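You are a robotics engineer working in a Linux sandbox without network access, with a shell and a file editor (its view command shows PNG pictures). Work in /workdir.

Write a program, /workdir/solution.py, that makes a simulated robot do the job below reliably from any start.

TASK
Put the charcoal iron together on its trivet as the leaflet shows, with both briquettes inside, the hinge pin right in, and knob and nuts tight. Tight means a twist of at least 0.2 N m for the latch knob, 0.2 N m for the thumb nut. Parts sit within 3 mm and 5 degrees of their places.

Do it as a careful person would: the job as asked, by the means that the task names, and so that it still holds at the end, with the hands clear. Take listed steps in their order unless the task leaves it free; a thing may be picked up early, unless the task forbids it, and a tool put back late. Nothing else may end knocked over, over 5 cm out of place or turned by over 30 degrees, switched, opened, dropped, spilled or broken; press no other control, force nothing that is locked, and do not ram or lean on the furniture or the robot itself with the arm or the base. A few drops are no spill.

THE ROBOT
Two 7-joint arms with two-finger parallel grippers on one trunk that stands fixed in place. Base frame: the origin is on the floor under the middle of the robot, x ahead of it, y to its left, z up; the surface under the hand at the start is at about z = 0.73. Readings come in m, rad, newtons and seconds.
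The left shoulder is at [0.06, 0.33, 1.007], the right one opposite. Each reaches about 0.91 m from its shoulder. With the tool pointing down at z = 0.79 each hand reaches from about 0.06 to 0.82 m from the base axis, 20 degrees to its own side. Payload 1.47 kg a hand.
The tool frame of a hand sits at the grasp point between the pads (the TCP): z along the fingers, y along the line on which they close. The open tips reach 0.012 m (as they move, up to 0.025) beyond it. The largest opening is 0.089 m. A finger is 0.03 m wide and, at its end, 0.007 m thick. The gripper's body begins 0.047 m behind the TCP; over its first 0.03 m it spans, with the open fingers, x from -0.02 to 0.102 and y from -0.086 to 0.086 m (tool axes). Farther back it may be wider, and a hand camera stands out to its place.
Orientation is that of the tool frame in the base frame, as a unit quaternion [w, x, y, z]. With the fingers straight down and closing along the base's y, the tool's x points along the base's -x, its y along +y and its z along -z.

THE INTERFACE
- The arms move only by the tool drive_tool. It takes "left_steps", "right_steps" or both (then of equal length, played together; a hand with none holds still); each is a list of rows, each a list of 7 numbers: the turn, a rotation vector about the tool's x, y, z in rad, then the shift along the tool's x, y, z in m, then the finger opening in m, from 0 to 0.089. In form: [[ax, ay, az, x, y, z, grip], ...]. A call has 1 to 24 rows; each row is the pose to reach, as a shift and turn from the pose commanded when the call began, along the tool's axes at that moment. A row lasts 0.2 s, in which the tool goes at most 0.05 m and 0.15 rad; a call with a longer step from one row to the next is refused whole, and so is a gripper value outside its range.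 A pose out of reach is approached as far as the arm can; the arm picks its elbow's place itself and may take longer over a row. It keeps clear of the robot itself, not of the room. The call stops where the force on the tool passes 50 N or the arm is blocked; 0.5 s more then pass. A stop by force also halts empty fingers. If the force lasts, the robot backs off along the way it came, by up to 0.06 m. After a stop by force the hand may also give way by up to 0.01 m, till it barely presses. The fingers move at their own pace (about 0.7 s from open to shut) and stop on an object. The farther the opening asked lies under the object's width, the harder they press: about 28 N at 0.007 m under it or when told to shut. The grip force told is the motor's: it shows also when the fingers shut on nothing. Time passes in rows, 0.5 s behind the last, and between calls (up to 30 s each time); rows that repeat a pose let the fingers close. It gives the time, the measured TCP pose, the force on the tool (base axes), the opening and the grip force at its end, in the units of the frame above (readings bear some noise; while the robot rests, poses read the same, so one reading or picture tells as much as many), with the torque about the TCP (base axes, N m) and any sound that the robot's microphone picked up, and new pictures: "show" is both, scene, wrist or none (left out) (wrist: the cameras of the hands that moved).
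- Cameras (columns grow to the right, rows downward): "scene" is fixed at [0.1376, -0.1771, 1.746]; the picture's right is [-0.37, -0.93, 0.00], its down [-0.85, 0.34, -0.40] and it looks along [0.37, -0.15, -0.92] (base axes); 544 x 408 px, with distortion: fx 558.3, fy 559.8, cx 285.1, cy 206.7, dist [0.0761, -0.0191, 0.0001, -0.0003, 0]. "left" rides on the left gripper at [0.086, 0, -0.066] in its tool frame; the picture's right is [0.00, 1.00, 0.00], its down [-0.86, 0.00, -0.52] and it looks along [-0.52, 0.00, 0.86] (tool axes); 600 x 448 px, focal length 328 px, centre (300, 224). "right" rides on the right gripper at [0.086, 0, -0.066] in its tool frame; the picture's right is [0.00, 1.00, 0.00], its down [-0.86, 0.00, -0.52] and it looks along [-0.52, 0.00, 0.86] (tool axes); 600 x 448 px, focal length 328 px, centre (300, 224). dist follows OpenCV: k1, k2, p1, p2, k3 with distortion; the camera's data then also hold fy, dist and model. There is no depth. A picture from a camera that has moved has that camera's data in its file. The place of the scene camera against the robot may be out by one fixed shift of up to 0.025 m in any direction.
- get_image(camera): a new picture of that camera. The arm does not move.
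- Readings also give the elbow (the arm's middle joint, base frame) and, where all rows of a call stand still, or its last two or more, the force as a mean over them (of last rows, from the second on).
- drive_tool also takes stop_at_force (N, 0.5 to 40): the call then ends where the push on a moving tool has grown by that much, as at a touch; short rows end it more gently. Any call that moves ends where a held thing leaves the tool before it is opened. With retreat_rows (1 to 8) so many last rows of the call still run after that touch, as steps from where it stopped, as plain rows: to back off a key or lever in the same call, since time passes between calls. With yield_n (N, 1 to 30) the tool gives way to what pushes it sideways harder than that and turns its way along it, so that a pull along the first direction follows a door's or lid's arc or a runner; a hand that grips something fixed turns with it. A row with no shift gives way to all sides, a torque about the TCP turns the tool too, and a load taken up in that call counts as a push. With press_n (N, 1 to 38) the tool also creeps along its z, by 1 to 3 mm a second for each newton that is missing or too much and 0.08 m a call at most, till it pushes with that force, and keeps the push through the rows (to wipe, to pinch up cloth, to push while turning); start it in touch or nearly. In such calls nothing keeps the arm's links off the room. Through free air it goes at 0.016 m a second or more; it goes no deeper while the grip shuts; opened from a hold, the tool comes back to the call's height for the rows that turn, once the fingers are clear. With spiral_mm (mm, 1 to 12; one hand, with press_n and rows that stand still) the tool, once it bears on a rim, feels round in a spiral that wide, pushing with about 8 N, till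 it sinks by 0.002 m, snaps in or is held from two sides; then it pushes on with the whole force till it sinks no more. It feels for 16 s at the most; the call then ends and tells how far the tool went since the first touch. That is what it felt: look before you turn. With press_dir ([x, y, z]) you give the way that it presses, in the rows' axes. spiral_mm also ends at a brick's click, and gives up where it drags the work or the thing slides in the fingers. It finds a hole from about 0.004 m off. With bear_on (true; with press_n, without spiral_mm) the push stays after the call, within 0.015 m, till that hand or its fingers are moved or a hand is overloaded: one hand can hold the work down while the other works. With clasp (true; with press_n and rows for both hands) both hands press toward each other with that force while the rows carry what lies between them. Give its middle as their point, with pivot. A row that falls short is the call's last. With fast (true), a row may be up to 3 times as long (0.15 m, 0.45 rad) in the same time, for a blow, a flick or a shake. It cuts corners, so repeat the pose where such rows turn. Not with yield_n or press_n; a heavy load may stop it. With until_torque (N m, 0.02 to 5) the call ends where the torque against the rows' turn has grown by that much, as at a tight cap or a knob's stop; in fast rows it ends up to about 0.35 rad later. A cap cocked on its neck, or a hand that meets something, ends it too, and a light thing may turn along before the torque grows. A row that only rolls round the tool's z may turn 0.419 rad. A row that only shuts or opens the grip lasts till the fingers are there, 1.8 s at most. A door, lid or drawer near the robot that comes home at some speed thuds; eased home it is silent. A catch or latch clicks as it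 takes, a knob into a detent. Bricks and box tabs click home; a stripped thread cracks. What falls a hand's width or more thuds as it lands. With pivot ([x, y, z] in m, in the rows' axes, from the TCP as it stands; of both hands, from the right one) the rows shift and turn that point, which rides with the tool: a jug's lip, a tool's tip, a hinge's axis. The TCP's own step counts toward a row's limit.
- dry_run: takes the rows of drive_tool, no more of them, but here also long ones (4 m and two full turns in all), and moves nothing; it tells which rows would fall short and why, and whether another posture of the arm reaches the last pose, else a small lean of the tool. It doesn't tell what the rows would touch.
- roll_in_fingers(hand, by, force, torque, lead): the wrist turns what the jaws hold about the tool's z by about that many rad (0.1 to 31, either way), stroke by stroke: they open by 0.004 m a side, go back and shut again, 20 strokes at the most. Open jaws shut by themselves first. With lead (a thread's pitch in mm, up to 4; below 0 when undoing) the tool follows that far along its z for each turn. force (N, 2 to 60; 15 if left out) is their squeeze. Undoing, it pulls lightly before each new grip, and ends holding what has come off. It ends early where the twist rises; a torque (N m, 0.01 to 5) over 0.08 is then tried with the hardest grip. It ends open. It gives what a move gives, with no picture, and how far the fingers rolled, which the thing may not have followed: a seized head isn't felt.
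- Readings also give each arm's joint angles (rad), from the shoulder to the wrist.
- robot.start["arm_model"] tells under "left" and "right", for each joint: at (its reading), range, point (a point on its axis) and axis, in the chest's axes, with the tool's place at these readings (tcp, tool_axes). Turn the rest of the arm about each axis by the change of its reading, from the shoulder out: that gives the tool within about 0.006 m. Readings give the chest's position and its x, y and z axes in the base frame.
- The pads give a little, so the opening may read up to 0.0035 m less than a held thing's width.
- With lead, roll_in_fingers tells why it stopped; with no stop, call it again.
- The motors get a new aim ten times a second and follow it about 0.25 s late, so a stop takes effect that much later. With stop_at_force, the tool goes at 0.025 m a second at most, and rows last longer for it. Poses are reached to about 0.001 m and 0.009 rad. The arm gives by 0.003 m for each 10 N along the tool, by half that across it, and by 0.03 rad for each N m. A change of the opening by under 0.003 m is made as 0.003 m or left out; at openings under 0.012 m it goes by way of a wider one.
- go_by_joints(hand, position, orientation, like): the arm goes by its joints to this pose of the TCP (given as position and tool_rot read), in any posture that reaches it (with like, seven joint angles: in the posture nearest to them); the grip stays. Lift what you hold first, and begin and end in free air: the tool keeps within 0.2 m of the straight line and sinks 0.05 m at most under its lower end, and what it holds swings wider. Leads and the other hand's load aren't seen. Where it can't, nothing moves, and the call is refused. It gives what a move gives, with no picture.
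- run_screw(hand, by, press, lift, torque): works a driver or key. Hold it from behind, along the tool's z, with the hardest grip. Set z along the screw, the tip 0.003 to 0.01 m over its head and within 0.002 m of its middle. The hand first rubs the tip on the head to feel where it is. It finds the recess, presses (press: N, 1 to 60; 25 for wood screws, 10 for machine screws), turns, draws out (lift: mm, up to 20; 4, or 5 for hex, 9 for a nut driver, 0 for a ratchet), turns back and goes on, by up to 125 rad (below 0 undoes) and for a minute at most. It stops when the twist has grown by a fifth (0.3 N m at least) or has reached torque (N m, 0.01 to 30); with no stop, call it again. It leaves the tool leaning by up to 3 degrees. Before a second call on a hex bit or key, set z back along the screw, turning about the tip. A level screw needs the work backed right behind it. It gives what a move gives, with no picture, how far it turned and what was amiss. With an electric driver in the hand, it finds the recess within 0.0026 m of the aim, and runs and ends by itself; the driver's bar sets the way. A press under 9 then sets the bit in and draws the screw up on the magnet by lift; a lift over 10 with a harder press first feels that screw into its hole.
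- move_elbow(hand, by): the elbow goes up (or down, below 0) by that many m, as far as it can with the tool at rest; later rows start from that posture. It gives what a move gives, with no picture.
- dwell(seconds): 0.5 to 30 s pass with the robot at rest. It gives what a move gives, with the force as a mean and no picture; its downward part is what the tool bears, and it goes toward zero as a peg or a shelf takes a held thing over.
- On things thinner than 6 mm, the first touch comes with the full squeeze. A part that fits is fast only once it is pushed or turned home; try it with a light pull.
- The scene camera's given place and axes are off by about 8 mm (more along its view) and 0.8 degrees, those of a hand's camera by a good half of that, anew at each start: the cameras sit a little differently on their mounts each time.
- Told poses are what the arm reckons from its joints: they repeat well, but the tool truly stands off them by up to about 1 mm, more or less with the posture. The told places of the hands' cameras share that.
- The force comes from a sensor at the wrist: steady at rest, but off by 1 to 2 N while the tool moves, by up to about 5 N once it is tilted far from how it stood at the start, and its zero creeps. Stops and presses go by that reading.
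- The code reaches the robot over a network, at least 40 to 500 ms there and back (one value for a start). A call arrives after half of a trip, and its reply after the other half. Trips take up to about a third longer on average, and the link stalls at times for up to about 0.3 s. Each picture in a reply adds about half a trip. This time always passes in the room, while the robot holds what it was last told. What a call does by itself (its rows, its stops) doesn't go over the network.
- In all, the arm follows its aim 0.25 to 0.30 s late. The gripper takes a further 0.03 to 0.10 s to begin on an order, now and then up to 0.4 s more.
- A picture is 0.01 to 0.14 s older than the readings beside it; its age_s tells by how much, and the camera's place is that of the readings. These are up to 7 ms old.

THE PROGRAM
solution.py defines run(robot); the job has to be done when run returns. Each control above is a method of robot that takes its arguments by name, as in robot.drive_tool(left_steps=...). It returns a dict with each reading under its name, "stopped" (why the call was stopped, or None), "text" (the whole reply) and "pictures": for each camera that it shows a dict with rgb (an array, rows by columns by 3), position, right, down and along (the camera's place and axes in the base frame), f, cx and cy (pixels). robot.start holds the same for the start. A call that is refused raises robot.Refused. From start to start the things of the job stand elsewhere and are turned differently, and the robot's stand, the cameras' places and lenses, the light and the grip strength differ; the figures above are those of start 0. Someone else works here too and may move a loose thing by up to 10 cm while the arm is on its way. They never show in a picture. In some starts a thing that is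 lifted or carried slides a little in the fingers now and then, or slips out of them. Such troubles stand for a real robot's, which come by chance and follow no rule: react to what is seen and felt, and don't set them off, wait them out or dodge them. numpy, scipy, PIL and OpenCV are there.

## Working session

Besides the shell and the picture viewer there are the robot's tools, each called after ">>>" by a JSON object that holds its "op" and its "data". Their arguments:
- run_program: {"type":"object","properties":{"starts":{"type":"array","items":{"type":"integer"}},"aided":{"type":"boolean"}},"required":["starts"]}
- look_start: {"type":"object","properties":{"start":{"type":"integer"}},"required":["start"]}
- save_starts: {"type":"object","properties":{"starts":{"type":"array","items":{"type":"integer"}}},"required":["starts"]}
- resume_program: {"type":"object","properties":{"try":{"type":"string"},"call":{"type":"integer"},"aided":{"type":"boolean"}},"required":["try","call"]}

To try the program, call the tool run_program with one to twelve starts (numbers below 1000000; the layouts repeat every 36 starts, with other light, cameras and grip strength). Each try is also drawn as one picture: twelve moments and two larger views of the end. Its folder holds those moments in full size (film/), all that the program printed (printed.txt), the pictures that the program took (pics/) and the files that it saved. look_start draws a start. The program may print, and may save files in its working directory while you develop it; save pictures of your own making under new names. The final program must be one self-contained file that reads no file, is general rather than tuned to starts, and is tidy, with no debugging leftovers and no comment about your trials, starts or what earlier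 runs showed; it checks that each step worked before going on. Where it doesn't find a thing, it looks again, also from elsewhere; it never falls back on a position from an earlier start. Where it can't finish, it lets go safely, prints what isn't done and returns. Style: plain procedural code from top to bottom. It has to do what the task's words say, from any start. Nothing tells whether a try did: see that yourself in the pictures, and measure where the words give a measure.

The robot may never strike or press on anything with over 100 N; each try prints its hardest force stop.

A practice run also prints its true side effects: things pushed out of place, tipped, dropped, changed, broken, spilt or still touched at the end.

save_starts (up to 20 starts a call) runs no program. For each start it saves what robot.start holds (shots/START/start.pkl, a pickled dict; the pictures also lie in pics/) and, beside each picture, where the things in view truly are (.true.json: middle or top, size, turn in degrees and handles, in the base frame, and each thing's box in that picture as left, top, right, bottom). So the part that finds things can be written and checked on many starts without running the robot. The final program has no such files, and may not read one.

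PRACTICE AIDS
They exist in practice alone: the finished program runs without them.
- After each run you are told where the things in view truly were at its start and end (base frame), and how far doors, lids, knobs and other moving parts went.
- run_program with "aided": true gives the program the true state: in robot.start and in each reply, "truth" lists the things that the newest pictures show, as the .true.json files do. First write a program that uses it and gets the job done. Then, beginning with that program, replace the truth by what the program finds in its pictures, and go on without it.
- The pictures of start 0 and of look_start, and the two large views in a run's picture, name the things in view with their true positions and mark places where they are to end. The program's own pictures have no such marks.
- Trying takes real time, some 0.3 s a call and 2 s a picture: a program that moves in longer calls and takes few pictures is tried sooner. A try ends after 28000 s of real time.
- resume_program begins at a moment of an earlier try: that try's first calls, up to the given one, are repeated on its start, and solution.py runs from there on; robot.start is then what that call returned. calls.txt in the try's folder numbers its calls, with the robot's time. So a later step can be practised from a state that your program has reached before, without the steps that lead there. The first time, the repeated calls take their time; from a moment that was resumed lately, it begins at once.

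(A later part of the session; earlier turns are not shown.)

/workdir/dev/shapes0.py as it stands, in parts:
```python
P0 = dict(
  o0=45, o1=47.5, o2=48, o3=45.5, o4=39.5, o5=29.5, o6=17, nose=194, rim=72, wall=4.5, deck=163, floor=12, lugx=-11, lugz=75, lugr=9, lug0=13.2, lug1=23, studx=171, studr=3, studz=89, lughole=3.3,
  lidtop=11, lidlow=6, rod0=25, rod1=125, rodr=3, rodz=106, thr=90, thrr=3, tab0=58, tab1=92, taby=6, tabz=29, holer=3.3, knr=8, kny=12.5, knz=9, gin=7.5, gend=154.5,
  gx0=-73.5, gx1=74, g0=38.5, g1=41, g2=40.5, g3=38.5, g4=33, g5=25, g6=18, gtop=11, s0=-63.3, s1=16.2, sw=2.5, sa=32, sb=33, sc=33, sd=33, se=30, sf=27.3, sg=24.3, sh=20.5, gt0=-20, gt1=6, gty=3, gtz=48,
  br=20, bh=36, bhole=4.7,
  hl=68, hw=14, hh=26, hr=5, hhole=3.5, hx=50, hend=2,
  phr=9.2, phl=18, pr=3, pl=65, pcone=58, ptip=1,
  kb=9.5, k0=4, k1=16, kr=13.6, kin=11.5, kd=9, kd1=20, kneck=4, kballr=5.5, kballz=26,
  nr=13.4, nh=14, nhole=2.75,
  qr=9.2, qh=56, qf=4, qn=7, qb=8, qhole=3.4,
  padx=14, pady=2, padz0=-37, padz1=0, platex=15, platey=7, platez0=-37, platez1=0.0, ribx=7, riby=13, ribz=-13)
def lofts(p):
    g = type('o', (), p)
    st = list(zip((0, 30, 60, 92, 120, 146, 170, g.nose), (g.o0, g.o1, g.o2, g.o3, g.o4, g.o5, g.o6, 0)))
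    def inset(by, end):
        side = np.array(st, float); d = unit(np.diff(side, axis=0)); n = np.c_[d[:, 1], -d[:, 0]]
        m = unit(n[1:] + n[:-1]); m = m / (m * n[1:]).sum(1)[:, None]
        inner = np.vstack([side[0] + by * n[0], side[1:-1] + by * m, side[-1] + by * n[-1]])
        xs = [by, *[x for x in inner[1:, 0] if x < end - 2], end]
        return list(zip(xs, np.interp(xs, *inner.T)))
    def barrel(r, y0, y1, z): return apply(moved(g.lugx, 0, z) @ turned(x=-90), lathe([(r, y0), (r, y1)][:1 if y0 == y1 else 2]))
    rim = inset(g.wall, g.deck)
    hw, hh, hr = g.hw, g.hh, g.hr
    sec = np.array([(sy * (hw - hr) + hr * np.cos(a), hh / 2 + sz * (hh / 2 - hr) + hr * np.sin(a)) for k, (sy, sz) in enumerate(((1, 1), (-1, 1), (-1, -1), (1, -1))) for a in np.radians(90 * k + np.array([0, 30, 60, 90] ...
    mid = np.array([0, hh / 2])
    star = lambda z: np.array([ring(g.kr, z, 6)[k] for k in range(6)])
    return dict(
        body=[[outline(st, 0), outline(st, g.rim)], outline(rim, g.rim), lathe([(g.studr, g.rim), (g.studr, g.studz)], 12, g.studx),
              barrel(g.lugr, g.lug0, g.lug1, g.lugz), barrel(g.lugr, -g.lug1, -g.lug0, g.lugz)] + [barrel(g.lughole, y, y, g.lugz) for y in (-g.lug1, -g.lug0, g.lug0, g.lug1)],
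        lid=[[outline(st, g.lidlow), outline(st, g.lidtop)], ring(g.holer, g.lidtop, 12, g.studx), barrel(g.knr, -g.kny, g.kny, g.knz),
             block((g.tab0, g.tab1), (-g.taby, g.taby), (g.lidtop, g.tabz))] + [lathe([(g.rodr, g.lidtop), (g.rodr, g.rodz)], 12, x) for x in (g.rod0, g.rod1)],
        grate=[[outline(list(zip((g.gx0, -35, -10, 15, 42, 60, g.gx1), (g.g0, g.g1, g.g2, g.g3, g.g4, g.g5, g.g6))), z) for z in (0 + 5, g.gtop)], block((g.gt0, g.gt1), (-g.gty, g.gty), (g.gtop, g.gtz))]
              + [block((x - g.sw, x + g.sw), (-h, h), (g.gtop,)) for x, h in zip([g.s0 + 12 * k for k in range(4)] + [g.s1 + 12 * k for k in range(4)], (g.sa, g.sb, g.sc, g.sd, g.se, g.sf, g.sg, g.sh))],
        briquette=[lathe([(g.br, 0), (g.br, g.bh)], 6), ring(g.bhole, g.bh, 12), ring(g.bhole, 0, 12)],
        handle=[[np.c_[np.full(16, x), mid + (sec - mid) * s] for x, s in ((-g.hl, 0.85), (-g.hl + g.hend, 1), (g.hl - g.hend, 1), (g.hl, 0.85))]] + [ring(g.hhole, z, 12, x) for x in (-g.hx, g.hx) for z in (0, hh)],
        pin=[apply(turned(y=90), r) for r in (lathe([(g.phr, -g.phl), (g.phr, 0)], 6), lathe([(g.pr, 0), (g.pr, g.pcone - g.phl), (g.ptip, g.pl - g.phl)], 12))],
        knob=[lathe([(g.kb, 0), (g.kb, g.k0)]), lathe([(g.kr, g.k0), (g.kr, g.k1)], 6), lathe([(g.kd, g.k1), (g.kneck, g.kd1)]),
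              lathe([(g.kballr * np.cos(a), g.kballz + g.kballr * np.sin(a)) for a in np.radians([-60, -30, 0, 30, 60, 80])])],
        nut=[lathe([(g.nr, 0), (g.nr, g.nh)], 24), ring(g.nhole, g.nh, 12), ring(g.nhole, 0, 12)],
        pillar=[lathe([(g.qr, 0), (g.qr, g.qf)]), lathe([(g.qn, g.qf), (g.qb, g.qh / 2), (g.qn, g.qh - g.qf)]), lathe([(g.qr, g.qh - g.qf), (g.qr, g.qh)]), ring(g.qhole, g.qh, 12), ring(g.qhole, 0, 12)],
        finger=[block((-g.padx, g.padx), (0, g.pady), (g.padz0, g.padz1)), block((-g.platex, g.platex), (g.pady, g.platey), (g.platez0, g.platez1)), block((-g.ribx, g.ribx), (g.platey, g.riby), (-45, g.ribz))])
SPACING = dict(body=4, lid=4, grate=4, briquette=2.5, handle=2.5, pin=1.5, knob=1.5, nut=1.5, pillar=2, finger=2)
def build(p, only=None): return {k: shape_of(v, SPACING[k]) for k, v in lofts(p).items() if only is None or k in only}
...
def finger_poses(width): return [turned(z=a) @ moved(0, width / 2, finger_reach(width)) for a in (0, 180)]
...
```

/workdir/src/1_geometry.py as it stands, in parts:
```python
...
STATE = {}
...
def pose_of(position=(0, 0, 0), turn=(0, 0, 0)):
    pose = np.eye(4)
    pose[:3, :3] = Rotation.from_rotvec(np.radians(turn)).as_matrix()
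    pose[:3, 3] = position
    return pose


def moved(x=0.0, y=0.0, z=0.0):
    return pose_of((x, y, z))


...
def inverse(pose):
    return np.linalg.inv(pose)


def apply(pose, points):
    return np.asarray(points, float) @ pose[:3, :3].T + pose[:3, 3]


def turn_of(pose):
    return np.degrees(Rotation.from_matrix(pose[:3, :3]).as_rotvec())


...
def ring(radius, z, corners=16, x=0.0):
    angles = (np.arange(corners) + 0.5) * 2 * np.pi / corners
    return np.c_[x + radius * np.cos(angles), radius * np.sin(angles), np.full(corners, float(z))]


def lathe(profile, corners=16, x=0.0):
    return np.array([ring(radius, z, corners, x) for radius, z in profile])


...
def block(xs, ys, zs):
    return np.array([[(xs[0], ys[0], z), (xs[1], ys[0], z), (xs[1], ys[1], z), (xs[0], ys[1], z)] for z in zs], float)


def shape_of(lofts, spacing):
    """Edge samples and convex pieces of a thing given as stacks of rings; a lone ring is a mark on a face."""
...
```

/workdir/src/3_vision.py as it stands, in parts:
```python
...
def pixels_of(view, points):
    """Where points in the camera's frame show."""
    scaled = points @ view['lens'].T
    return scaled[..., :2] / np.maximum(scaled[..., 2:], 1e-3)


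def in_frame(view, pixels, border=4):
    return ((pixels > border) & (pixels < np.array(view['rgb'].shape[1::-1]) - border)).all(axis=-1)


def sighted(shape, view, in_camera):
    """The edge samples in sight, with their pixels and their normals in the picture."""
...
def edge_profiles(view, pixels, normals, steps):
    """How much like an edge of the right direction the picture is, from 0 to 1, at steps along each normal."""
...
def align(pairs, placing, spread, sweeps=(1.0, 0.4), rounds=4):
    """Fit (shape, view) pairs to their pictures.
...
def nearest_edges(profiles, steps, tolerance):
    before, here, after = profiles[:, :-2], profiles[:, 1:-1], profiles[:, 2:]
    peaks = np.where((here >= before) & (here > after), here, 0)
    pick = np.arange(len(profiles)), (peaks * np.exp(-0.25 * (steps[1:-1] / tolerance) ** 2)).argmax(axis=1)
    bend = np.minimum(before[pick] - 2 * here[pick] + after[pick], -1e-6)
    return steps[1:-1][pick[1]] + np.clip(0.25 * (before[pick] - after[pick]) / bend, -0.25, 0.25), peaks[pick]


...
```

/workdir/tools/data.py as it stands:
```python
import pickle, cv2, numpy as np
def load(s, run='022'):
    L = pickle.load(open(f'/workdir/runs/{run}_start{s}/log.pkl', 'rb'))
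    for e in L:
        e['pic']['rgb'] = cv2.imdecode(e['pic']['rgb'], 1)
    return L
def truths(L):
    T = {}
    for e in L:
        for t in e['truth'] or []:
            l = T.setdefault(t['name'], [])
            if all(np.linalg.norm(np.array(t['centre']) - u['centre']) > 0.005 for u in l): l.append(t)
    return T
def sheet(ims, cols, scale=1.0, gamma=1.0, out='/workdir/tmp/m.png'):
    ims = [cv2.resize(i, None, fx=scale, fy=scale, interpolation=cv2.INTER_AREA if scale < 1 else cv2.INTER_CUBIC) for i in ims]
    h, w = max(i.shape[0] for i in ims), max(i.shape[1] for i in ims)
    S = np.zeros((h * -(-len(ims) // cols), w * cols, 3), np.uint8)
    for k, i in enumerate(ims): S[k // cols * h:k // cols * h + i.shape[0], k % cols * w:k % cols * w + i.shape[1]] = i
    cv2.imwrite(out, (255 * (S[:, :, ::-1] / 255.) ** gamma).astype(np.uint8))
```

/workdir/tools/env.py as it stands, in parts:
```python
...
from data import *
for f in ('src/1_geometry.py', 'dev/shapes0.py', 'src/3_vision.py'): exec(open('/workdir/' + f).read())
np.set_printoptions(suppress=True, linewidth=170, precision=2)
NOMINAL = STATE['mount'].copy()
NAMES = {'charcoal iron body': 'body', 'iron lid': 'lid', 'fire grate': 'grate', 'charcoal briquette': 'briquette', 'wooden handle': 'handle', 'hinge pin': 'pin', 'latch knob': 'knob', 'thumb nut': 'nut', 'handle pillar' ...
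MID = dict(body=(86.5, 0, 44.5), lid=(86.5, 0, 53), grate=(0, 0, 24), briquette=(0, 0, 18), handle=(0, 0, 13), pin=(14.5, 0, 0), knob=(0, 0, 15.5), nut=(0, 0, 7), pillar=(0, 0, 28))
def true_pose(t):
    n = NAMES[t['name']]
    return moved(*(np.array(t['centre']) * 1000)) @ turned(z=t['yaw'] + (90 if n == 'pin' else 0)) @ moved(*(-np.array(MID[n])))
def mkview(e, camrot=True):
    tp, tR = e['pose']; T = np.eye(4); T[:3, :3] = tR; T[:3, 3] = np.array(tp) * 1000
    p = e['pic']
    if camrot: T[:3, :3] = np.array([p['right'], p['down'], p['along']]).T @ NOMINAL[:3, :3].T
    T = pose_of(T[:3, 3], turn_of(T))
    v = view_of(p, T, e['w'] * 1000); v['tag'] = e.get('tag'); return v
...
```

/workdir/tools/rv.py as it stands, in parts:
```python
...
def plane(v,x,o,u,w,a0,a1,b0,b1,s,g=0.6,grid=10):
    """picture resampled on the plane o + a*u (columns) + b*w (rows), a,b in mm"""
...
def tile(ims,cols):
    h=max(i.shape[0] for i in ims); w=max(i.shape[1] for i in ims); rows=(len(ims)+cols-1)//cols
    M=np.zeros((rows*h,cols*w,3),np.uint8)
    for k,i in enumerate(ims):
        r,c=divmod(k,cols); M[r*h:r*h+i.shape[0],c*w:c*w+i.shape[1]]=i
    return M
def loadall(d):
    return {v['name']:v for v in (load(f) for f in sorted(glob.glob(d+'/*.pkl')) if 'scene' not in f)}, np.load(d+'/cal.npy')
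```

View /workdir/tmp/m.png

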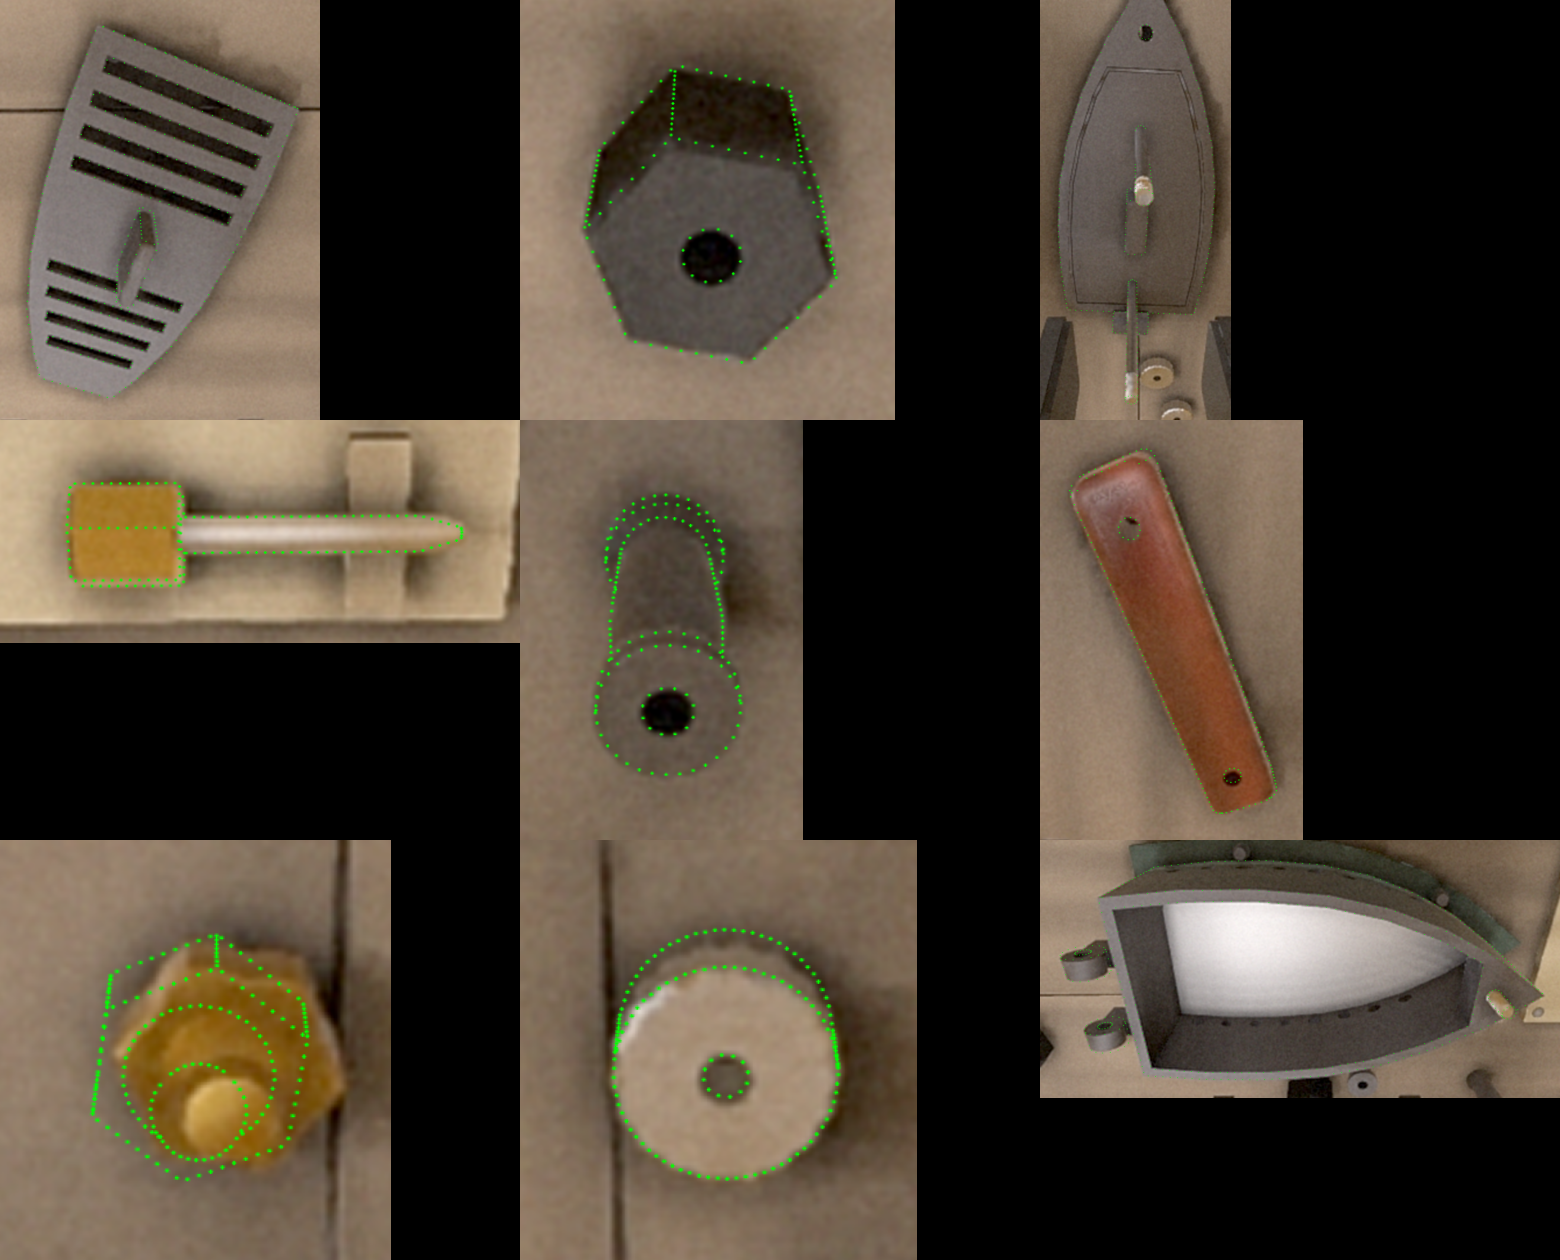

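```bash
cd /workdir && sed -i "s/(90 if n == 'pin' else 0)/dict(pin=90, knob=30).get(n, 0)/" tools/env.py && cat > tools/bundle.py <<'EOF'
exec(open('/workdir/tools/env.py').read())
import scipy.sparse as sp, scipy.sparse.linalg as spl, os
CAMROT = int(os.environ.get('CAMROT', 1))
P = dict(P0)
if os.path.exists('/workdir/tmp/P.pkl') and not os.environ.get('FRESH'): P.update(pickle.load(open('/workdir/tmp/P.pkl', 'rb')))
FIXED = set('floor gin gend gx0 phl padz0 platez0 lidlow gtop_ hx_'.split())
starts = list(range(12)); D = []
for s in starts:
    L = load(s); T = truths(L); V = []
    for e in L:
        v = mkview(e, CAMROT); v['tensor'] = v['tensor'].astype(np.float16); v['rgb'] = v['rgb'][:, :, :1].copy(); V.append(v)
    objs = [[NAMES[k], true_pose(t), true_pose(t)] for k, ts in T.items() if k in NAMES for t in ts if t['tilt'] in (0, 90, 91, 89)]
    D.append(dict(V=V, objs=objs, mount=NOMINAL.copy(), verr=[np.eye(4) for _ in V]))
keys = [k for k in P if k not in FIXED]
def observe(shape, v, cam, first):
    if first:
        piv = apply(cam, shape['points'].mean(0))
        pl = lambda x: [moved(*x[:3]) @ cam]
        x, b = align([(shape, v)], pl, [3, 3, 2])
        if len(b[0]) < 20 or b[0].mean() < 0.3: return None
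        cam = pl(x)[0]
    f, px, n = sighted(shape, v, cam)
    if len(f) < 20: return None
    steps = np.arange(-8, 9) / 2
    off, w = nearest_edges(edge_profiles(v, px, n, steps), steps, 1.2)
    return f, px + off[:, None] * n, n, w
def twist_J(pts, G):  # G: d(res)/d(point) ; returns d/d(translation), d/d(rot deg)
    return np.c_[G, np.cross(pts, G) * np.pi / 180]
for it in range(int(sys.argv[1])):
    S = build(P); dS = {}
    base = lofts(P)
    for k in keys:
        q = dict(P); q[k] += 1e-5; lo = lofts(q)
        for n in S:
            if any(np.abs(np.array(a) - np.array(b)).max() > 1e-9 for a, b in zip(lo[n], base[n])):
                pts = shape_of(lo[n], SPACING[n])['points']
                if pts.shape == S[n]['points'].shape: dS.setdefault(n, []).append((keys.index(k), (pts - S[n]['points']) / 1e-5))
    N = len(keys); prior = [np.full(N, 1.0)]; pres = [np.array([P[k] - P0[k] for k in keys])]
    for d in D:
        d['m0'] = N; N += 6; prior.append([5, 5, 5, 1, 1, 1]); dm = inverse(NOMINAL) @ d['mount']; pres.append(np.r_[dm[:3, 3], turn_of(dm)])
        d['o0'] = N; N += 6 * len(d['objs'])
        for n, p, t in d['objs']:
            prior.append([1, 1, 0.25, 0.02, 0.02, 1] if n != 'pin' else [1, 1, .5, 1, 1, 1]); dm = inverse(t) @ p; pres.append(np.r_[dm[:3, 3], turn_of(dm)])
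        d['v0'] = N; N += 6 * len(d['V'])
        for e in d['verr']: prior.append([0.25] * 3 + [0.04] * 3); pres.append(np.r_[e[:3, 3], turn_of(e)])
    prior = np.concatenate(prior); pres = np.concatenate(pres)
    H = np.diag(1 / prior ** 2); g = -pres / prior ** 2; stats = {}
    for d in D:
        STATE['mount'] = d['mount']
        for vi, v0 in enumerate(d['V']):
            v = dict(v0, tensor=v0['tensor'].astype(np.float32)); tool = v['tool'] @ d['verr'][vi]; C = inverse(tool @ d['mount'])
            items = [(n, C @ p, oi) for oi, (n, p, t) in enumerate(d['objs'])]
            if it >= 2: items += [('finger', inverse(d['mount']) @ fp, None) for fp in finger_poses(v['width'])]
            for n, cam, oi in items:
                if not in_frame(v, pixels_of(v, apply(cam, S[n]['points'].mean(0))), -30): continue
                vv = v if oi is not None else dict(v, hand=shape_of([apply(p, [block((-19, 19), (4, 42), (-75,))[0], block((-19, 19), (4, 21), (-39,))[0]]) for p in finger_poses(v['width'])], 9))
                o = observe(S[n], vv, cam, it == 0)
                if o is None: continue
                f, q, nn, w = o; X = S[n]['points'][f]; Xc = apply(cam, X); fl = v['lens'][0, 0]
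                r = ((pixels_of(v, Xc) - q) * nn).sum(1)
                G = fl / Xc[:, 2:] * np.c_[nn, -(nn * Xc[:, :2]).sum(1) / Xc[:, 2]]
                Go = G @ cam[:3, :3]
                cols = [np.arange(6) + d['m0']]; J = [-twist_J(Xc, G)]
                if oi is not None:
                    cols += [d['o0'] + 6 * oi + np.arange(6), d['v0'] + 6 * vi + np.arange(6)]
                    J += [twist_J(X, Go), -twist_J(apply(d['mount'], Xc), G @ d['mount'][:3, :3].T)]
                if it >= 2:
                    cols.append([k for k, _ in dS[n]]); J.append(np.stack([(dp[f] * Go).sum(1) for _, dp in dS[n]], 1))
                J = np.hstack(J); cols = np.concatenate(cols)
                ww = w / (1 + (r / (8 if it == 0 else 0.6)) ** 2) / (1 + len(f) / 200) * (0.3 if oi is None else 1)
                H[np.ix_(cols, cols)] += J.T * ww @ J; g[cols] -= J.T @ (ww * r)
                stats.setdefault(n, []).append(np.mean(w * np.exp(-(r / 1.2) ** 2)))
    x = np.linalg.solve(H, g) * (1.0 if it < 3 else 1.5)
    for i, k in enumerate(keys): P[k] += x[i]
    up = lambda i: pose_of(x[i:i + 3], x[i + 3:i + 6])
    for d in D:
        d['mount'] = d['mount'] @ up(d['m0'])
        for oi, o in enumerate(d['objs']): o[1] = o[1] @ up(d['o0'] + 6 * oi)
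        for vi in range(len(d['V'])): d['verr'][vi] = d['verr'][vi] @ up(d['v0'] + 6 * vi)
    print(it, {k: round(float(np.mean(v)), 3) for k, v in stats.items()}, flush=True)
print({k: round(float(v), 2) for k, v in P.items()})
for s, d in zip(starts, D):
    dm = inverse(NOMINAL) @ d['mount']; e = np.array([apply(o[1], MID[o[0]]) - apply(o[2], MID[o[0]]) for o in d['objs']])
    ve = np.array([np.r_[e_[:3, 3], turn_of(e_)] for e_ in d['verr']])
    print(s, 'mount', dm[:3, 3], turn_of(dm), 'obj err', e.mean(0), e.std(0), 'view', ve.std(0))
for n in MID: print(n, np.mean([(inverse(o[2]) @ o[1])[:3, 3] for d in D for o in d['objs'] if o[0] == n], 0))
pickle.dump(P, open('/workdir/tmp/P.pkl', 'wb')); pickle.dump([{k: d[k] for k in ('mount', 'objs', 'verr')} for d in D], open('/workdir/tmp/B.pkl', 'wb'))
EOF
time FRESH=1 python3 tools/bundle.py 12
```

```text
0 {'briquette': 0.179, 'lid': 0.149, 'pin': 0.19, 'pillar': 0.167, 'handle': 0.17, 'knob': 0.165, 'body': 0.15, 'nut': 0.173, 'grate': 0.195}
1 {'briquette': 0.541, 'lid': 0.416, 'pin': 0.481, 'pillar': 0.45, 'handle': 0.483, 'knob': 0.419, 'body': 0.509, 'nut': 0.449, 'grate': 0.583}
2 {'briquette': 0.547, 'lid': 0.425, 'pin': 0.493, 'pillar': 0.464, 'handle': 0.49, 'knob': 0.422, 'body': 0.518, 'finger': 0.28, 'nut': 0.455, 'grate': 0.597}
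3 {'briquette': 0.594, 'lid': 0.452, 'pin': 0.524, 'pillar': 0.499, 'handle': 0.535, 'knob': 0.473, 'body': 0.595, 'finger': 0.353, 'nut': 0.48, 'grate': 0.647}
4 {'briquette': 0.61, 'lid': 0.461, 'pin': 0.536, 'pillar': 0.507, 'handle': 0.558, 'knob': 0.51, 'body': 0.63, 'finger': 0.414, 'nut': 0.493, 'grate': 0.667}
5 {'briquette': 0.612, 'lid': 0.464, 'pin': 0.538, 'pillar': 0.507, 'handle': 0.574, 'knob': 0.523, 'body': 0.634, 'finger': 0.475, 'nut': 0.498, 'grate': 0.674}
6 {'briquette': 0.612, 'lid': 0.465, 'pin': 0.539, 'pillar': 0.543, 'handle': 0.577, 'knob': 0.525, 'body': 0.635, 'finger': 0.497, 'nut': 0.501, 'grate': 0.679}
7 {'briquette': 0.612, 'lid': 0.465, 'pin': 0.539, 'pillar': 0.499, 'handle': 0.577, 'knob': 0.528, 'body': 0.636, 'finger': 0.512, 'nut': 0.502, 'grate': 0.68}
8 {'briquette': 0.612, 'lid': 0.465, 'pin': 0.539, 'pillar': 0.481, 'handle': 0.577, 'knob': 0.529, 'body': 0.636, 'finger': 0.525, 'nut': 0.503, 'grate': 0.68}
9 {'briquette': 0.612, 'lid': 0.466, 'pin': 0.539, 'pillar': 0.459, 'handle': 0.576, 'knob': 0.531, 'body': 0.636, 'finger': 0.529, 'nut': 0.504, 'grate': 0.68}
10 {'briquette': 0.612, 'lid': 0.466, 'pin': 0.538, 'pillar': 0.455, 'handle': 0.577, 'knob': 0.533, 'body': 0.636, 'finger': 0.53, 'nut': 0.504, 'grate': 0.681}
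11 {'briquette': 0.612, 'lid': 0.466, 'pin': 0.538, 'pillar': 0.452, 'handle': 0.577, 'knob': 0.533, 'body': 0.636, 'finger': 0.53, 'nut': 0.504, 'grate': 0.68}
{'o0': 44.88, 'o1': 47.72, 'o2': 48.21, 'o3': 46.01, 'o4': 40.12, 'o5': 30.6, 'o6': 18.02, 'nose': 194.94, 'rim': 71.07, 'wall': 5.04, 'deck': 163.09, 'floor': 12.0, 'lugx': -11.01, 'lugz': 74.7, 'lugr': 8.44, 'lug0': 13.37, 'lug1': 22.03, 'studx': 170.98, 'studr': 2.83, 'studz': 87.56, 'lughole': 3.41, 'lidtop': 9.01, 'lidlow': 6.0, 'rod0': 24.77, 'rod1': 124.94, 'rodr': 2.81, 'rodz': 103.98, 'thr': 90.0, 'thrr': 3.0, 'tab0': 59.56, 'tab1': 92.12, 'taby': 5.7, 'tabz': 28.11, 'holer': 3.23, 'knr': 8.36, 'kny': 12.61, 'knz': 8.11, 'gin': 7.5, 'gend': 154.5, 'gx0': -73.5, 'gx1': 74.84, 'g0': 39.03, 'g1': 41.57, 'g2': 40.9, 'g3': 38.69, 'g4': 32.26, 'g5': 25.56, 'g6': 18.3, 'gtop': 9.42, 's0': -63.23, 's1': 16.79, 'sw': 2.6, 'sa': 32.8, 'sb': 33.79, 'sc': 33.77, 'sd': 33.78, 'se': 30.78, 'sf': 27.83, 'sg': 24.82, 'sh': 20.81, 'gt0': -18.61, 'gt1': 6.17, 'gty': 2.5, 'gtz': 45.53, 'br': 19.71, 'bh': 34.57, 'bhole': 4.64, 'hl': 66.94, 'hw': 14.08, 'hh': 25.06, 'hr': 5.49, 'hhole': 3.4, 'hx': 50.0, 'hend': 4.41, 'phr': 8.63, 'phl': 18.0, 'pr': 2.62, 'pl': 65.33, 'pcone': 60.8, 'ptip': 0.8, 'kb': 9.16, 'k0': 4.9, 'k1': 14.49, 'kr': 13.36, 'kin': 11.5, 'kd': 7.81, 'kd1': 21.22, 'kneck': 4.38, 'kballr': 5.46, 'kballz': 25.63, 'nr': 12.95, 'nh': 12.29, 'nhole': 3.13, 'qr': 9.58, 'qh': 55.0, 'qf': -0.22, 'qn': 4.75, 'qb': 8.46, 'qhole': 3.42, 'padx': 14.62, 'pady': 2.16, 'padz0': -37.0, 'padz1': -0.08, 'platex': 15.68, 'platey': 7.02, 'platez0': -37.0, 'platez1': -1.02, 'ribx': 7.9, 'riby': 13.82, 'ribz': -10.96}
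0 mount [-1.39 -2.17  2.61] [-0.18 -0.07  0.09] obj err [ 0.3   0.52 -0.05] [0.32 0.57 0.36] view [0.19 0.16 0.11 0.02 0.02 0.01]
1 mount [ 0.01 -0.7   6.97] [-0.2   0.06 -0.01] obj err [ 0.25  0.76 -0.05] [0.25 0.68 0.5 ] view [0.23 0.13 0.13 0.02 0.02 0.01]
2 mount [-3.21 -1.03 -1.56] [-0.4  -0.4   0.29] obj err [ 0.01 -0.09 -0.08] [0.31 0.6  0.25] view [0.2  0.12 0.15 0.02 0.02 0.01]
3 mount [-0.83 -1.53  1.76] [-0.33  0.26 -0.13] obj err [ 0.    0.12 -0.24] [0.29 0.55 0.33] view [0.21 0.12 0.11 0.02 0.02 0.01]
4 mount [-4.94 -0.95 -4.99] [-0.24  0.43  0.06] obj err [ 0.55  0.3  -0.17] [0.36 0.6  0.41] view [0.21 0.14 0.11 0.02 0.02 0.01]
5 mount [ 2.21 -0.87  3.01] [-0.09  0.02 -0.21] obj err [ 0.2   0.57 -0.08] [0.36 0.64 0.51] view [0.17 0.1  0.08 0.01 0.01 0.01]
6 mount [ 0.92  2.73 -2.48] [-0.14  0.36 -0.03] obj err [ 0.97  0.74 -0.07] [0.48 0.71 0.36] view [0.21 0.15 0.13 0.02 0.03 0.01]
7 mount [-0.96  0.64  6.  ] [-0.11  0.22  0.1 ] obj err [0.88 0.02 0.07] [0.25 0.69 0.38] view [0.2  0.14 0.1  0.02 0.02 0.01]
8 mount [ 2.29  2.23 -0.25] [-0.19  0.2   0.13] obj err [ 0.03 -0.01 -0.11] [0.47 0.54 0.33] view [0.16 0.1  0.09 0.01 0.01 0.01]
9 mount [-1.73  0.31 -5.04] [-0.33 -0.24  0.63] obj err [ 0.21 -0.27 -0.08] [0.33 0.71 0.34] view [0.15 0.12 0.11 0.01 0.01 0.01]
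10 mount [ 0.26 -3.76  3.72] [-0.1  -0.4   0.47] obj err [-0.1   0.04 -0.05] [0.22 0.68 0.28] view [0.13 0.11 0.1  0.01 0.01 0.01]
11 mount [-1.75 -0.71  5.45] [-0.21  0.24  0.31] obj err [ 0.61 -0.29 -0.08] [0.27 0.61 0.23] view [0.18 0.11 0.08 0.01 0.02 0.01]
body [-1.55  0.34  0.19]
lid [-1.07  0.28  0.18]
grate [-0.9   0.08  0.29]
briquette [ 0.04 -0.19  0.03]
handle [-0.07  0.01 -0.38]
pin [ 0.26  0.23 -1.05]
knob [ 0.31 -0.12 -0.  ]
nut [ 0.06  0.09 -0.04]
pillar [ 0.13 -0.09 -0.14]
real	1m43.842s
user	2m23.813s
sys	0m7.774s
```

```bash
cd /workdir && python3 - <<'EOF'
import sys; sys.path.insert(0,'tools')
from rv import *
V4,x4=loadall('runs/004_start0'); V,x=loadall('runs/005_start0')
def side(v,x,c,a0,a1,b0,b1,s,u=None):
    d=np.array(c)-v['c']; d[2]=0; d/=np.linalg.norm(d); u=np.array([d[1],-d[0],0]) if u is None else u
    print(v['name'],'elev',np.degrees(np.arcsin(-(np.array(c)-v['c'])[2]/np.linalg.norm(np.array(c)-v['c']))).round())
    return plane(v,x,c,u,[0,0,-1],a0,a1,b0,b1,s,grid=5)
ims=[side(V['pillar_s'],x,[0.345,-0.422,0.73],-20,20,-66,10,0.12), side(V['knob_s'],x,[0.579,-0.607,0.73],-20,20,-50,12,0.1), side(V['nut_s'],x,[0.607,-0.468,0.73],-20,20,-40,12,0.1), side(V['briq'],x,[0.334,-0.291,0.73],-25,25,-55,15,0.125)]
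a=tile(ims,4)
c,s=np.cos(np.radians(87)),np.sin(np.radians(87))
o=np.array([0.591,-0.316,0.73])-0.087*np.array([c,s,0])
b=side(V['lid_s1'],x,o,-30,210,-115,25,0.15,np.array([c,s,0]))
cv2.imwrite('tmp/m.png',tile([a,b],1)[:2000])
EOF
```

```text
pillar_s elev 38.0
knob_s elev 30.0
nut_s elev 33.0
briq elev 32.0
lid_s1 elev 57.0
```

View /workdir/tmp/m.png

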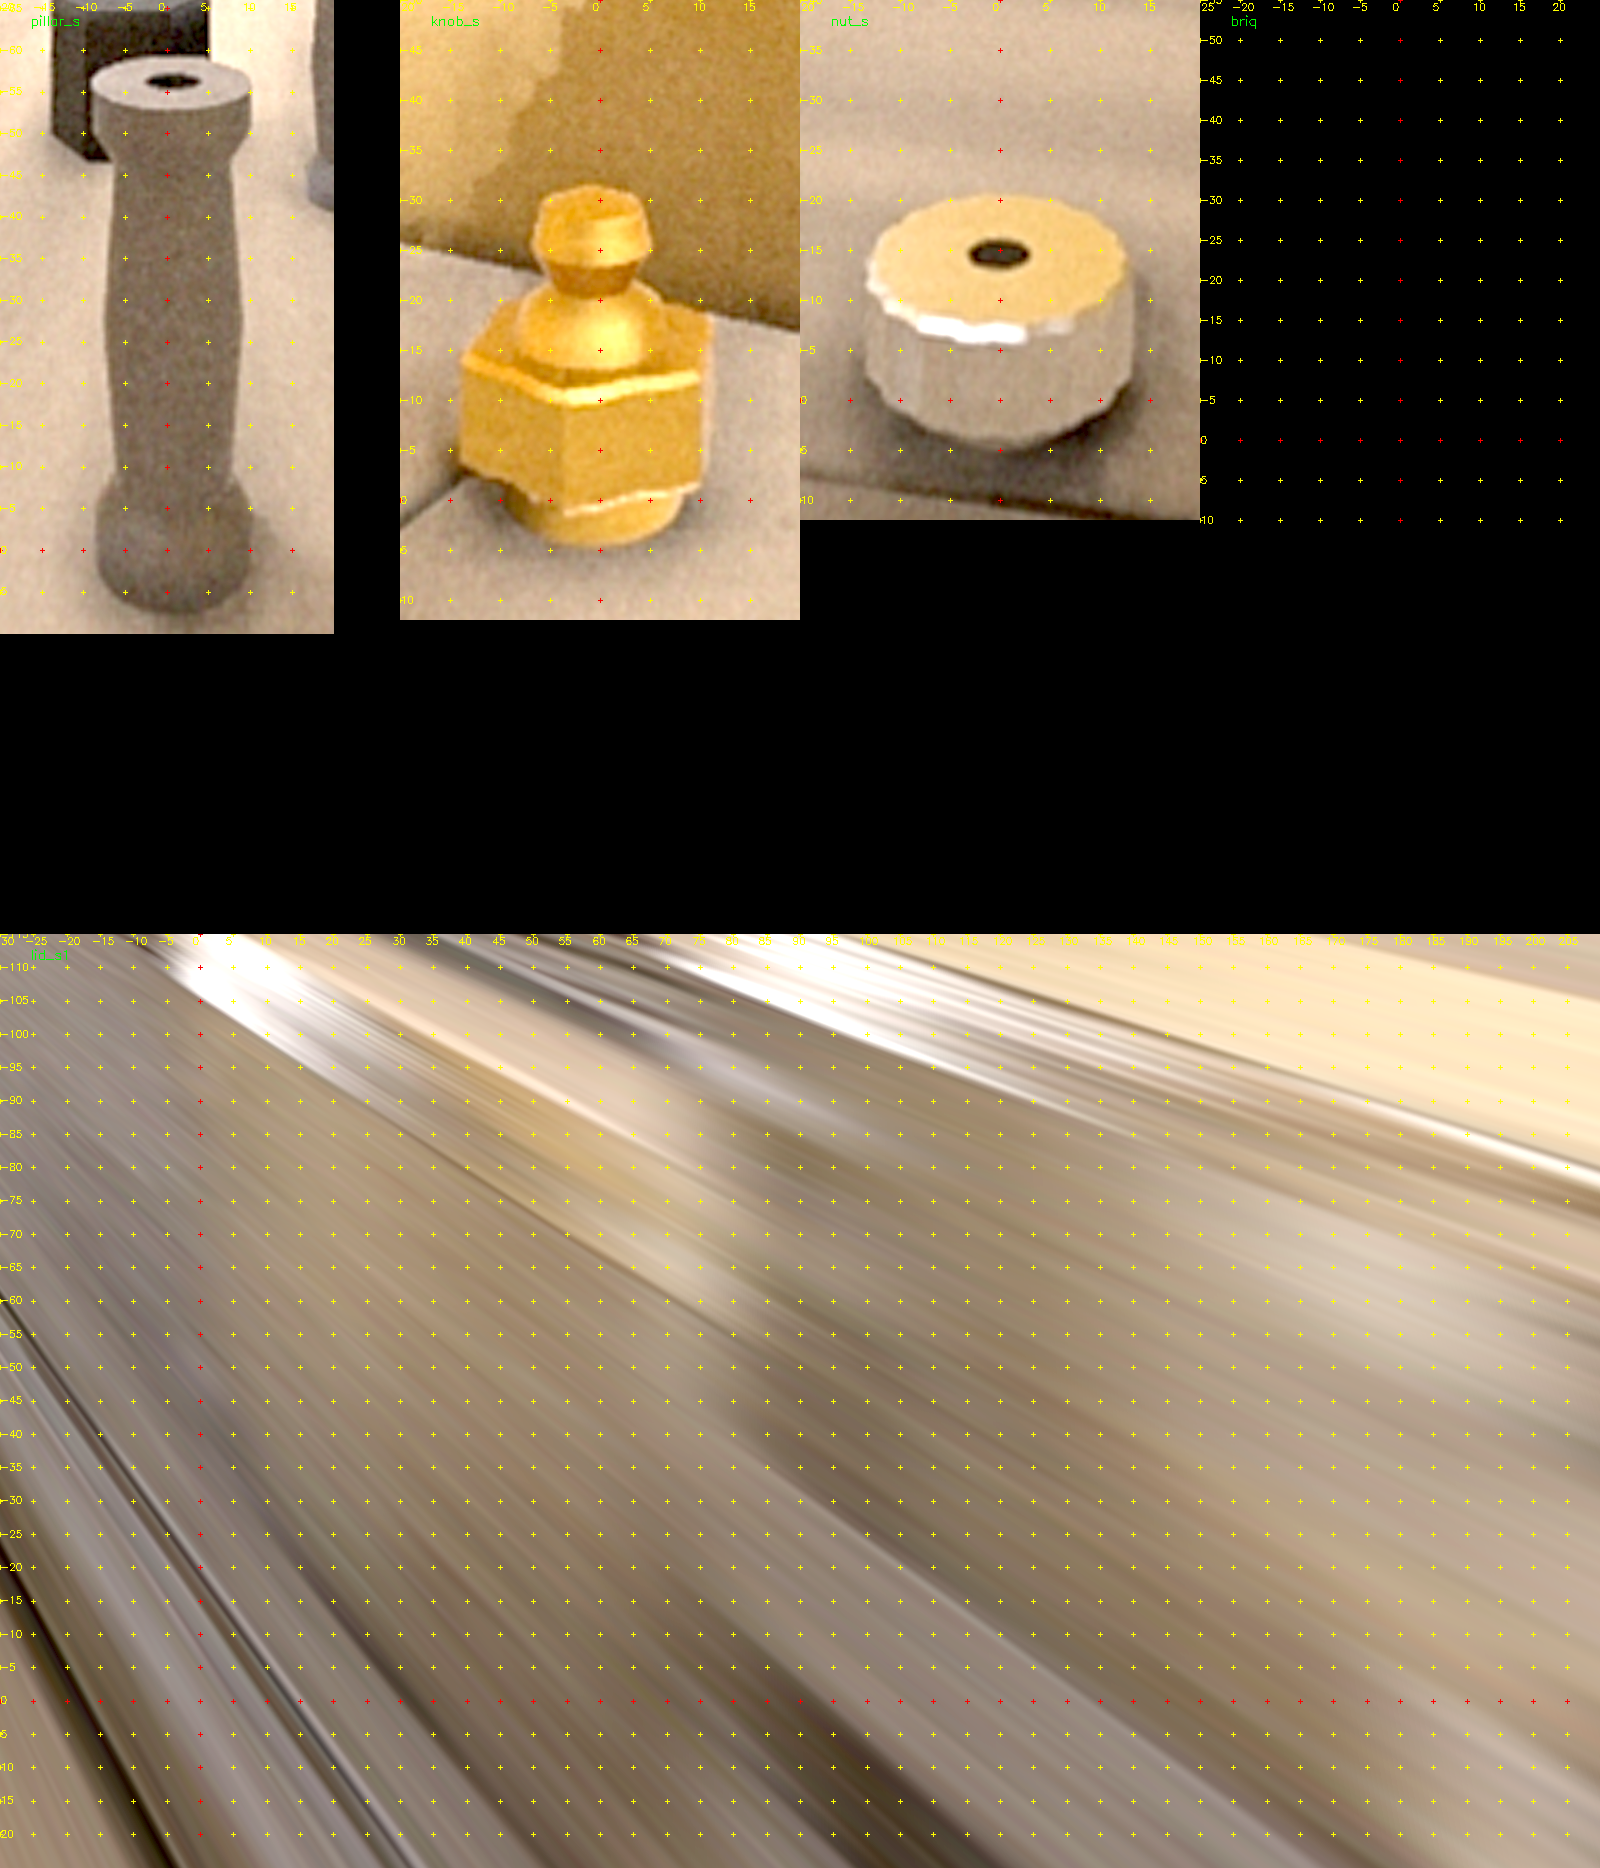

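```bash
cd /workdir && python3 - <<'EOF'
s=open('dev/shapes0.py').read()
s=s.replace("kb=9.5, k0=4, k1=16, kr=13.6, kin=11.5, kd=9, kd1=20, kneck=4, kballr=5.5, kballz=26,","kb=9.5, k0=5, k1=15, kr=13.5, kd=8, kd1=20, kd2=6.5, kneck=3.7, kballr=5.9, kballz=26, ktop=4.2,")
s=s.replace("nr=13.4, nh=14, nhole=2.75,","nr=13.2, nh=14, nhole=3, nc=1, nct=12.5,")
s=s.replace("qr=9.2, qh=56, qf=4, qn=7, qb=8,","qr=9.5, qh=56, qf=5, qg=9, qn=7, qb=8.3,")
a=s.index("        knob=["); b=s.index("        finger=[")
s=s[:a]+'''        knob=[lathe([(g.kb, 0), (g.kb, g.k0)]), lathe([(g.kr, g.k0), (g.kr, g.k1)], 6), lathe([(g.kd, 16), (g.kd2, g.kd1), (g.kneck, 22), (g.kballr, g.kballz), (g.ktop, 30.5)])],
        nut=[lathe([(g.nr, g.nc), (g.nr, g.nh - g.nc)], 24), ring(g.nhole, g.nh, 12), ring(g.nhole, 0, 12)],
        pillar=[lathe([(g.qr, 0), (g.qr, g.qf), (g.qn, g.qg), (g.qb, 28), (g.qn, 56 - g.qg), (g.qr, 56 - g.qf), (g.qr, g.qh)]), ring(g.qhole, g.qh, 12), ring(g.qhole, 0, 12)],
'''+s[b:]
s=s.replace("nose=194","nose=195").replace("lidtop=11,","lidtop=10.5,").replace("gx0=-73.5, gx1=74","gx0=-74, gx1=74").replace("s0=-63.3, s1=16.2","s0=-63.8, s1=16.2").replace("hl=68, hw=14, hh=26, hr=5, hhole=3.5, hx=50, hend=2","hl=67.5, hw=14, hh=26, hr=5.5, hhole=3.5, hx=50, hend=4")
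open('dev/shapes0.py','w').write(s)
s=open('tools/bundle.py').read()
s=s.replace("FIXED = set('floor gin gend gx0 phl padz0 platez0 lidlow gtop_ hx_'.split())","FIXED = set('floor gin gend gx0 phl padz0 platez0 lidlow qh bh hh nh'.split())")
s=s.replace("prior.append([1, 1, 0.25, 0.02, 0.02, 1] if n != 'pin' else [1, 1, .5, 1, 1, 1])","prior.append([3, 3, 3, 0.02, 0.02, 1] if n != 'pin' else [3, 3, 3, 1, 1, 1])")
s=s.replace("    for d in D:\n        STATE['mount']","""    for d in D:
        idx = [d['o0'] + 6 * i + 2 for i, o in enumerate(d['objs']) if o[0] != 'pin']; n = len(idx); M = (np.eye(n) - 1 / n) / 0.3 ** 2
        H[np.ix_(idx, idx)] += M; g[idx] -= M @ pres[idx]
    for d in D:
        STATE['mount']""")
s=s.replace("(1.0 if it < 3 else 1.5)","(1.0 if it < 3 else 1.4)").replace("    print(it, {","    if it % 5 == 4: print(it, {")
open('tools/bundle.py','w').write(s)
EOF
(FRESH=1 CAMROT=0 python3 tools/bundle.py 15 | sed -n '3p;5,8p'; FRESH=1 python3 tools/bundle.py 15)
```

```text
14 {'briquette': 0.594, 'lid': 0.463, 'pin': 0.539, 'pillar': 0.608, 'handle': 0.58, 'knob': 0.53, 'body': 0.632, 'finger': 0.541, 'nut': 0.515, 'grate': 0.673}
0 mount [-1.3  -2.14  2.62] [-0.16 -0.1   0.15] obj err [ 0.3   0.52 -0.86] [0.31 0.58 0.36] view [0.18 0.16 0.12 0.02 0.02 0.02]
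1 mount [ 0.05 -0.76  6.99] [-0.24  0.05  0.02] obj err [ 0.36  0.7  -0.76] [0.31 0.66 0.53] view [0.26 0.14 0.14 0.02 0.03 0.03]
2 mount [-3.36 -1.05 -1.48] [-0.4  -0.35  0.22] obj err [-0.01  0.12 -1.07] [0.33 0.52 0.29] view [0.2  0.15 0.15 0.02 0.02 0.02]
3 mount [-0.74 -1.5   1.84] [-0.31  0.23 -0.08] obj err [-0.04  0.15 -1.46] [0.29 0.47 0.37] view [0.25 0.15 0.1  0.02 0.02 0.03]
4 {'briquette': 0.595, 'lid': 0.46, 'pin': 0.534, 'pillar': 0.612, 'handle': 0.578, 'knob': 0.518, 'body': 0.629, 'finger': 0.392, 'nut': 0.512, 'grate': 0.668}
9 {'briquette': 0.595, 'lid': 0.463, 'pin': 0.539, 'pillar': 0.608, 'handle': 0.581, 'knob': 0.513, 'body': 0.633, 'finger': 0.528, 'nut': 0.515, 'grate': 0.673}
14 {'briquette': 0.595, 'lid': 0.463, 'pin': 0.539, 'pillar': 0.606, 'handle': 0.581, 'knob': 0.532, 'body': 0.633, 'finger': 0.54, 'nut': 0.515, 'grate': 0.674}
{'o0': 44.88, 'o1': 47.71, 'o2': 48.21, 'o3': 46.01, 'o4': 40.12, 'o5': 30.61, 'o6': 18.03, 'nose': 194.98, 'rim': 71.51, 'wall': 5.03, 'deck': 163.12, 'floor': 12.0, 'lugx': -11.0, 'lugz': 75.16, 'lugr': 8.45, 'lug0': 13.37, 'lug1': 22.04, 'studx': 171.03, 'studr': 2.85, 'studz': 87.95, 'lughole': 3.42, 'lidtop': 9.61, 'lidlow': 6.0, 'rod0': 24.8, 'rod1': 124.99, 'rodr': 2.81, 'rodz': 104.6, 'thr': 90.0, 'thrr': 3.0, 'tab0': 59.6, 'tab1': 92.15, 'taby': 5.7, 'tabz': 28.68, 'holer': 3.24, 'knr': 8.36, 'kny': 12.61, 'knz': 8.69, 'gin': 7.5, 'gend': 154.5, 'gx0': -74.0, 'gx1': 74.4, 'g0': 39.05, 'g1': 41.61, 'g2': 40.88, 'g3': 38.66, 'g4': 32.14, 'g5': 25.42, 'g6': 18.27, 'gtop': 10.17, 's0': -63.69, 's1': 16.35, 'sw': 2.6, 'sa': 32.81, 'sb': 33.79, 'sc': 33.78, 'sd': 33.79, 'se': 30.78, 'sf': 27.83, 'sg': 24.83, 'sh': 20.81, 'gt0': -19.05, 'gt1': 5.73, 'gty': 2.49, 'gtz': 46.27, 'br': 19.59, 'bh': 36.0, 'bhole': 4.69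, 'hl': 66.83, 'hw': 14.12, 'hh': 26.0, 'hr': 6.18, 'hhole': 3.4, 'hx': 50.01, 'hend': 4.44, 'phr': 8.67, 'phl': 18.0, 'pr': 2.6, 'pl': 65.37, 'pcone': 60.63, 'ptip': 0.88, 'kb': 7.65, 'k0': 6.89, 'k1': 16.23, 'kr': 13.38, 'kd': 7.14, 'kd1': 17.91, 'kd2': 8.11, 'kneck': 3.15, 'kballr': 4.59, 'kballz': 24.11, 'ktop': 4.97, 'nr': 13.0, 'nh': 14.0, 'nhole': 3.14, 'nc': 1.26, 'nct': 12.5, 'qr': 9.47, 'qh': 56.0, 'qf': 4.29, 'qg': 8.14, 'qn': 6.54, 'qb': 8.18, 'qhole': 3.21, 'padx': 14.61, 'pady': 2.15, 'padz0': -37.0, 'padz1': -0.05, 'platex': 15.69, 'platey': 7.02, 'platez0': -37.0, 'platez1': -1.02, 'ribx': 7.87, 'riby': 13.83, 'ribz': -10.33}
0 mount [-1.38 -2.14  2.6 ] [-0.16 -0.08  0.09] obj err [ 0.28  0.6  -0.81] [0.3  0.57 0.39] view [0.19 0.16 0.11 0.02 0.02 0.01]
1 mount [ 0.02 -0.69  6.96] [-0.2   0.06 -0.01] obj err [ 0.26  0.77 -0.8 ] [0.25 0.64 0.51] view [0.22 0.12 0.13 0.02 0.02 0.01]
2 mount [-3.22 -1.04 -1.51] [-0.39 -0.39  0.29] obj err [ 0.03 -0.07 -0.96] [0.32 0.54 0.26] view [0.22 0.13 0.16 0.02 0.02 0.01]
3 mount [-0.82 -1.51  1.83] [-0.32  0.25 -0.14] obj err [ 0.02  0.13 -1.44] [0.29 0.47 0.36] view [0.25 0.13 0.1  0.02 0.02 0.01]
4 mount [-4.93 -0.93 -4.94] [-0.23  0.43  0.06] obj err [ 0.57  0.28 -1.1 ] [0.36 0.61 0.42] view [0.23 0.13 0.1  0.02 0.02 0.01]
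5 mount [ 2.21 -0.84  3.01] [-0.08  0.02 -0.21] obj err [ 0.2   0.6  -0.87] [0.31 0.64 0.52] view [0.17 0.1  0.07 0.01 0.01 0.01]
6 mount [ 0.92  2.74 -2.46] [-0.13  0.36 -0.04] obj err [ 1.01  0.73 -0.97] [0.49 0.67 0.48] view [0.22 0.13 0.14 0.02 0.03 0.01]
7 mount [-0.95  0.68  5.97] [-0.1   0.22  0.1 ] obj err [ 0.92  0.01 -0.5 ] [0.26 0.66 0.45] view [0.19 0.13 0.09 0.02 0.02 0.01]
8 mount [ 2.3   2.23 -0.21] [-0.18  0.19  0.13] obj err [-0.   -0.02 -1.09] [0.38 0.55 0.42] view [0.18 0.11 0.1  0.01 0.01 0.01]
9 mount [-1.73  0.28 -4.99] [-0.33 -0.24  0.63] obj err [ 0.24 -0.31 -0.99] [0.35 0.71 0.31] view [0.16 0.13 0.12 0.02 0.01 0.01]
10 mount [ 0.24 -3.73  3.74] [-0.08 -0.39  0.47] obj err [-0.13  0.01 -0.91] [0.18 0.69 0.41] view [0.14 0.11 0.11 0.01 0.01 0.01]
11 mount [-1.75 -0.73  5.51] [-0.2   0.24  0.31] obj err [ 0.66 -0.33 -1.09] [0.28 0.61 0.37] view [0.2  0.11 0.08 0.01 0.02 0.01]
body [-1.57  0.36 -0.36]
lid [-1.12  0.34 -0.54]
grate [-0.47  0.07 -0.56]
briquette [ 0.05 -0.19 -0.89]
handle [-0.08 -0.   -1.21]
pin [ 0.32  0.01 -1.51]
knob [ 0.31 -0.05 -1.76]
nut [ 0.06  0.08 -0.94]
pillar [ 0.13 -0.12 -1.04]
```

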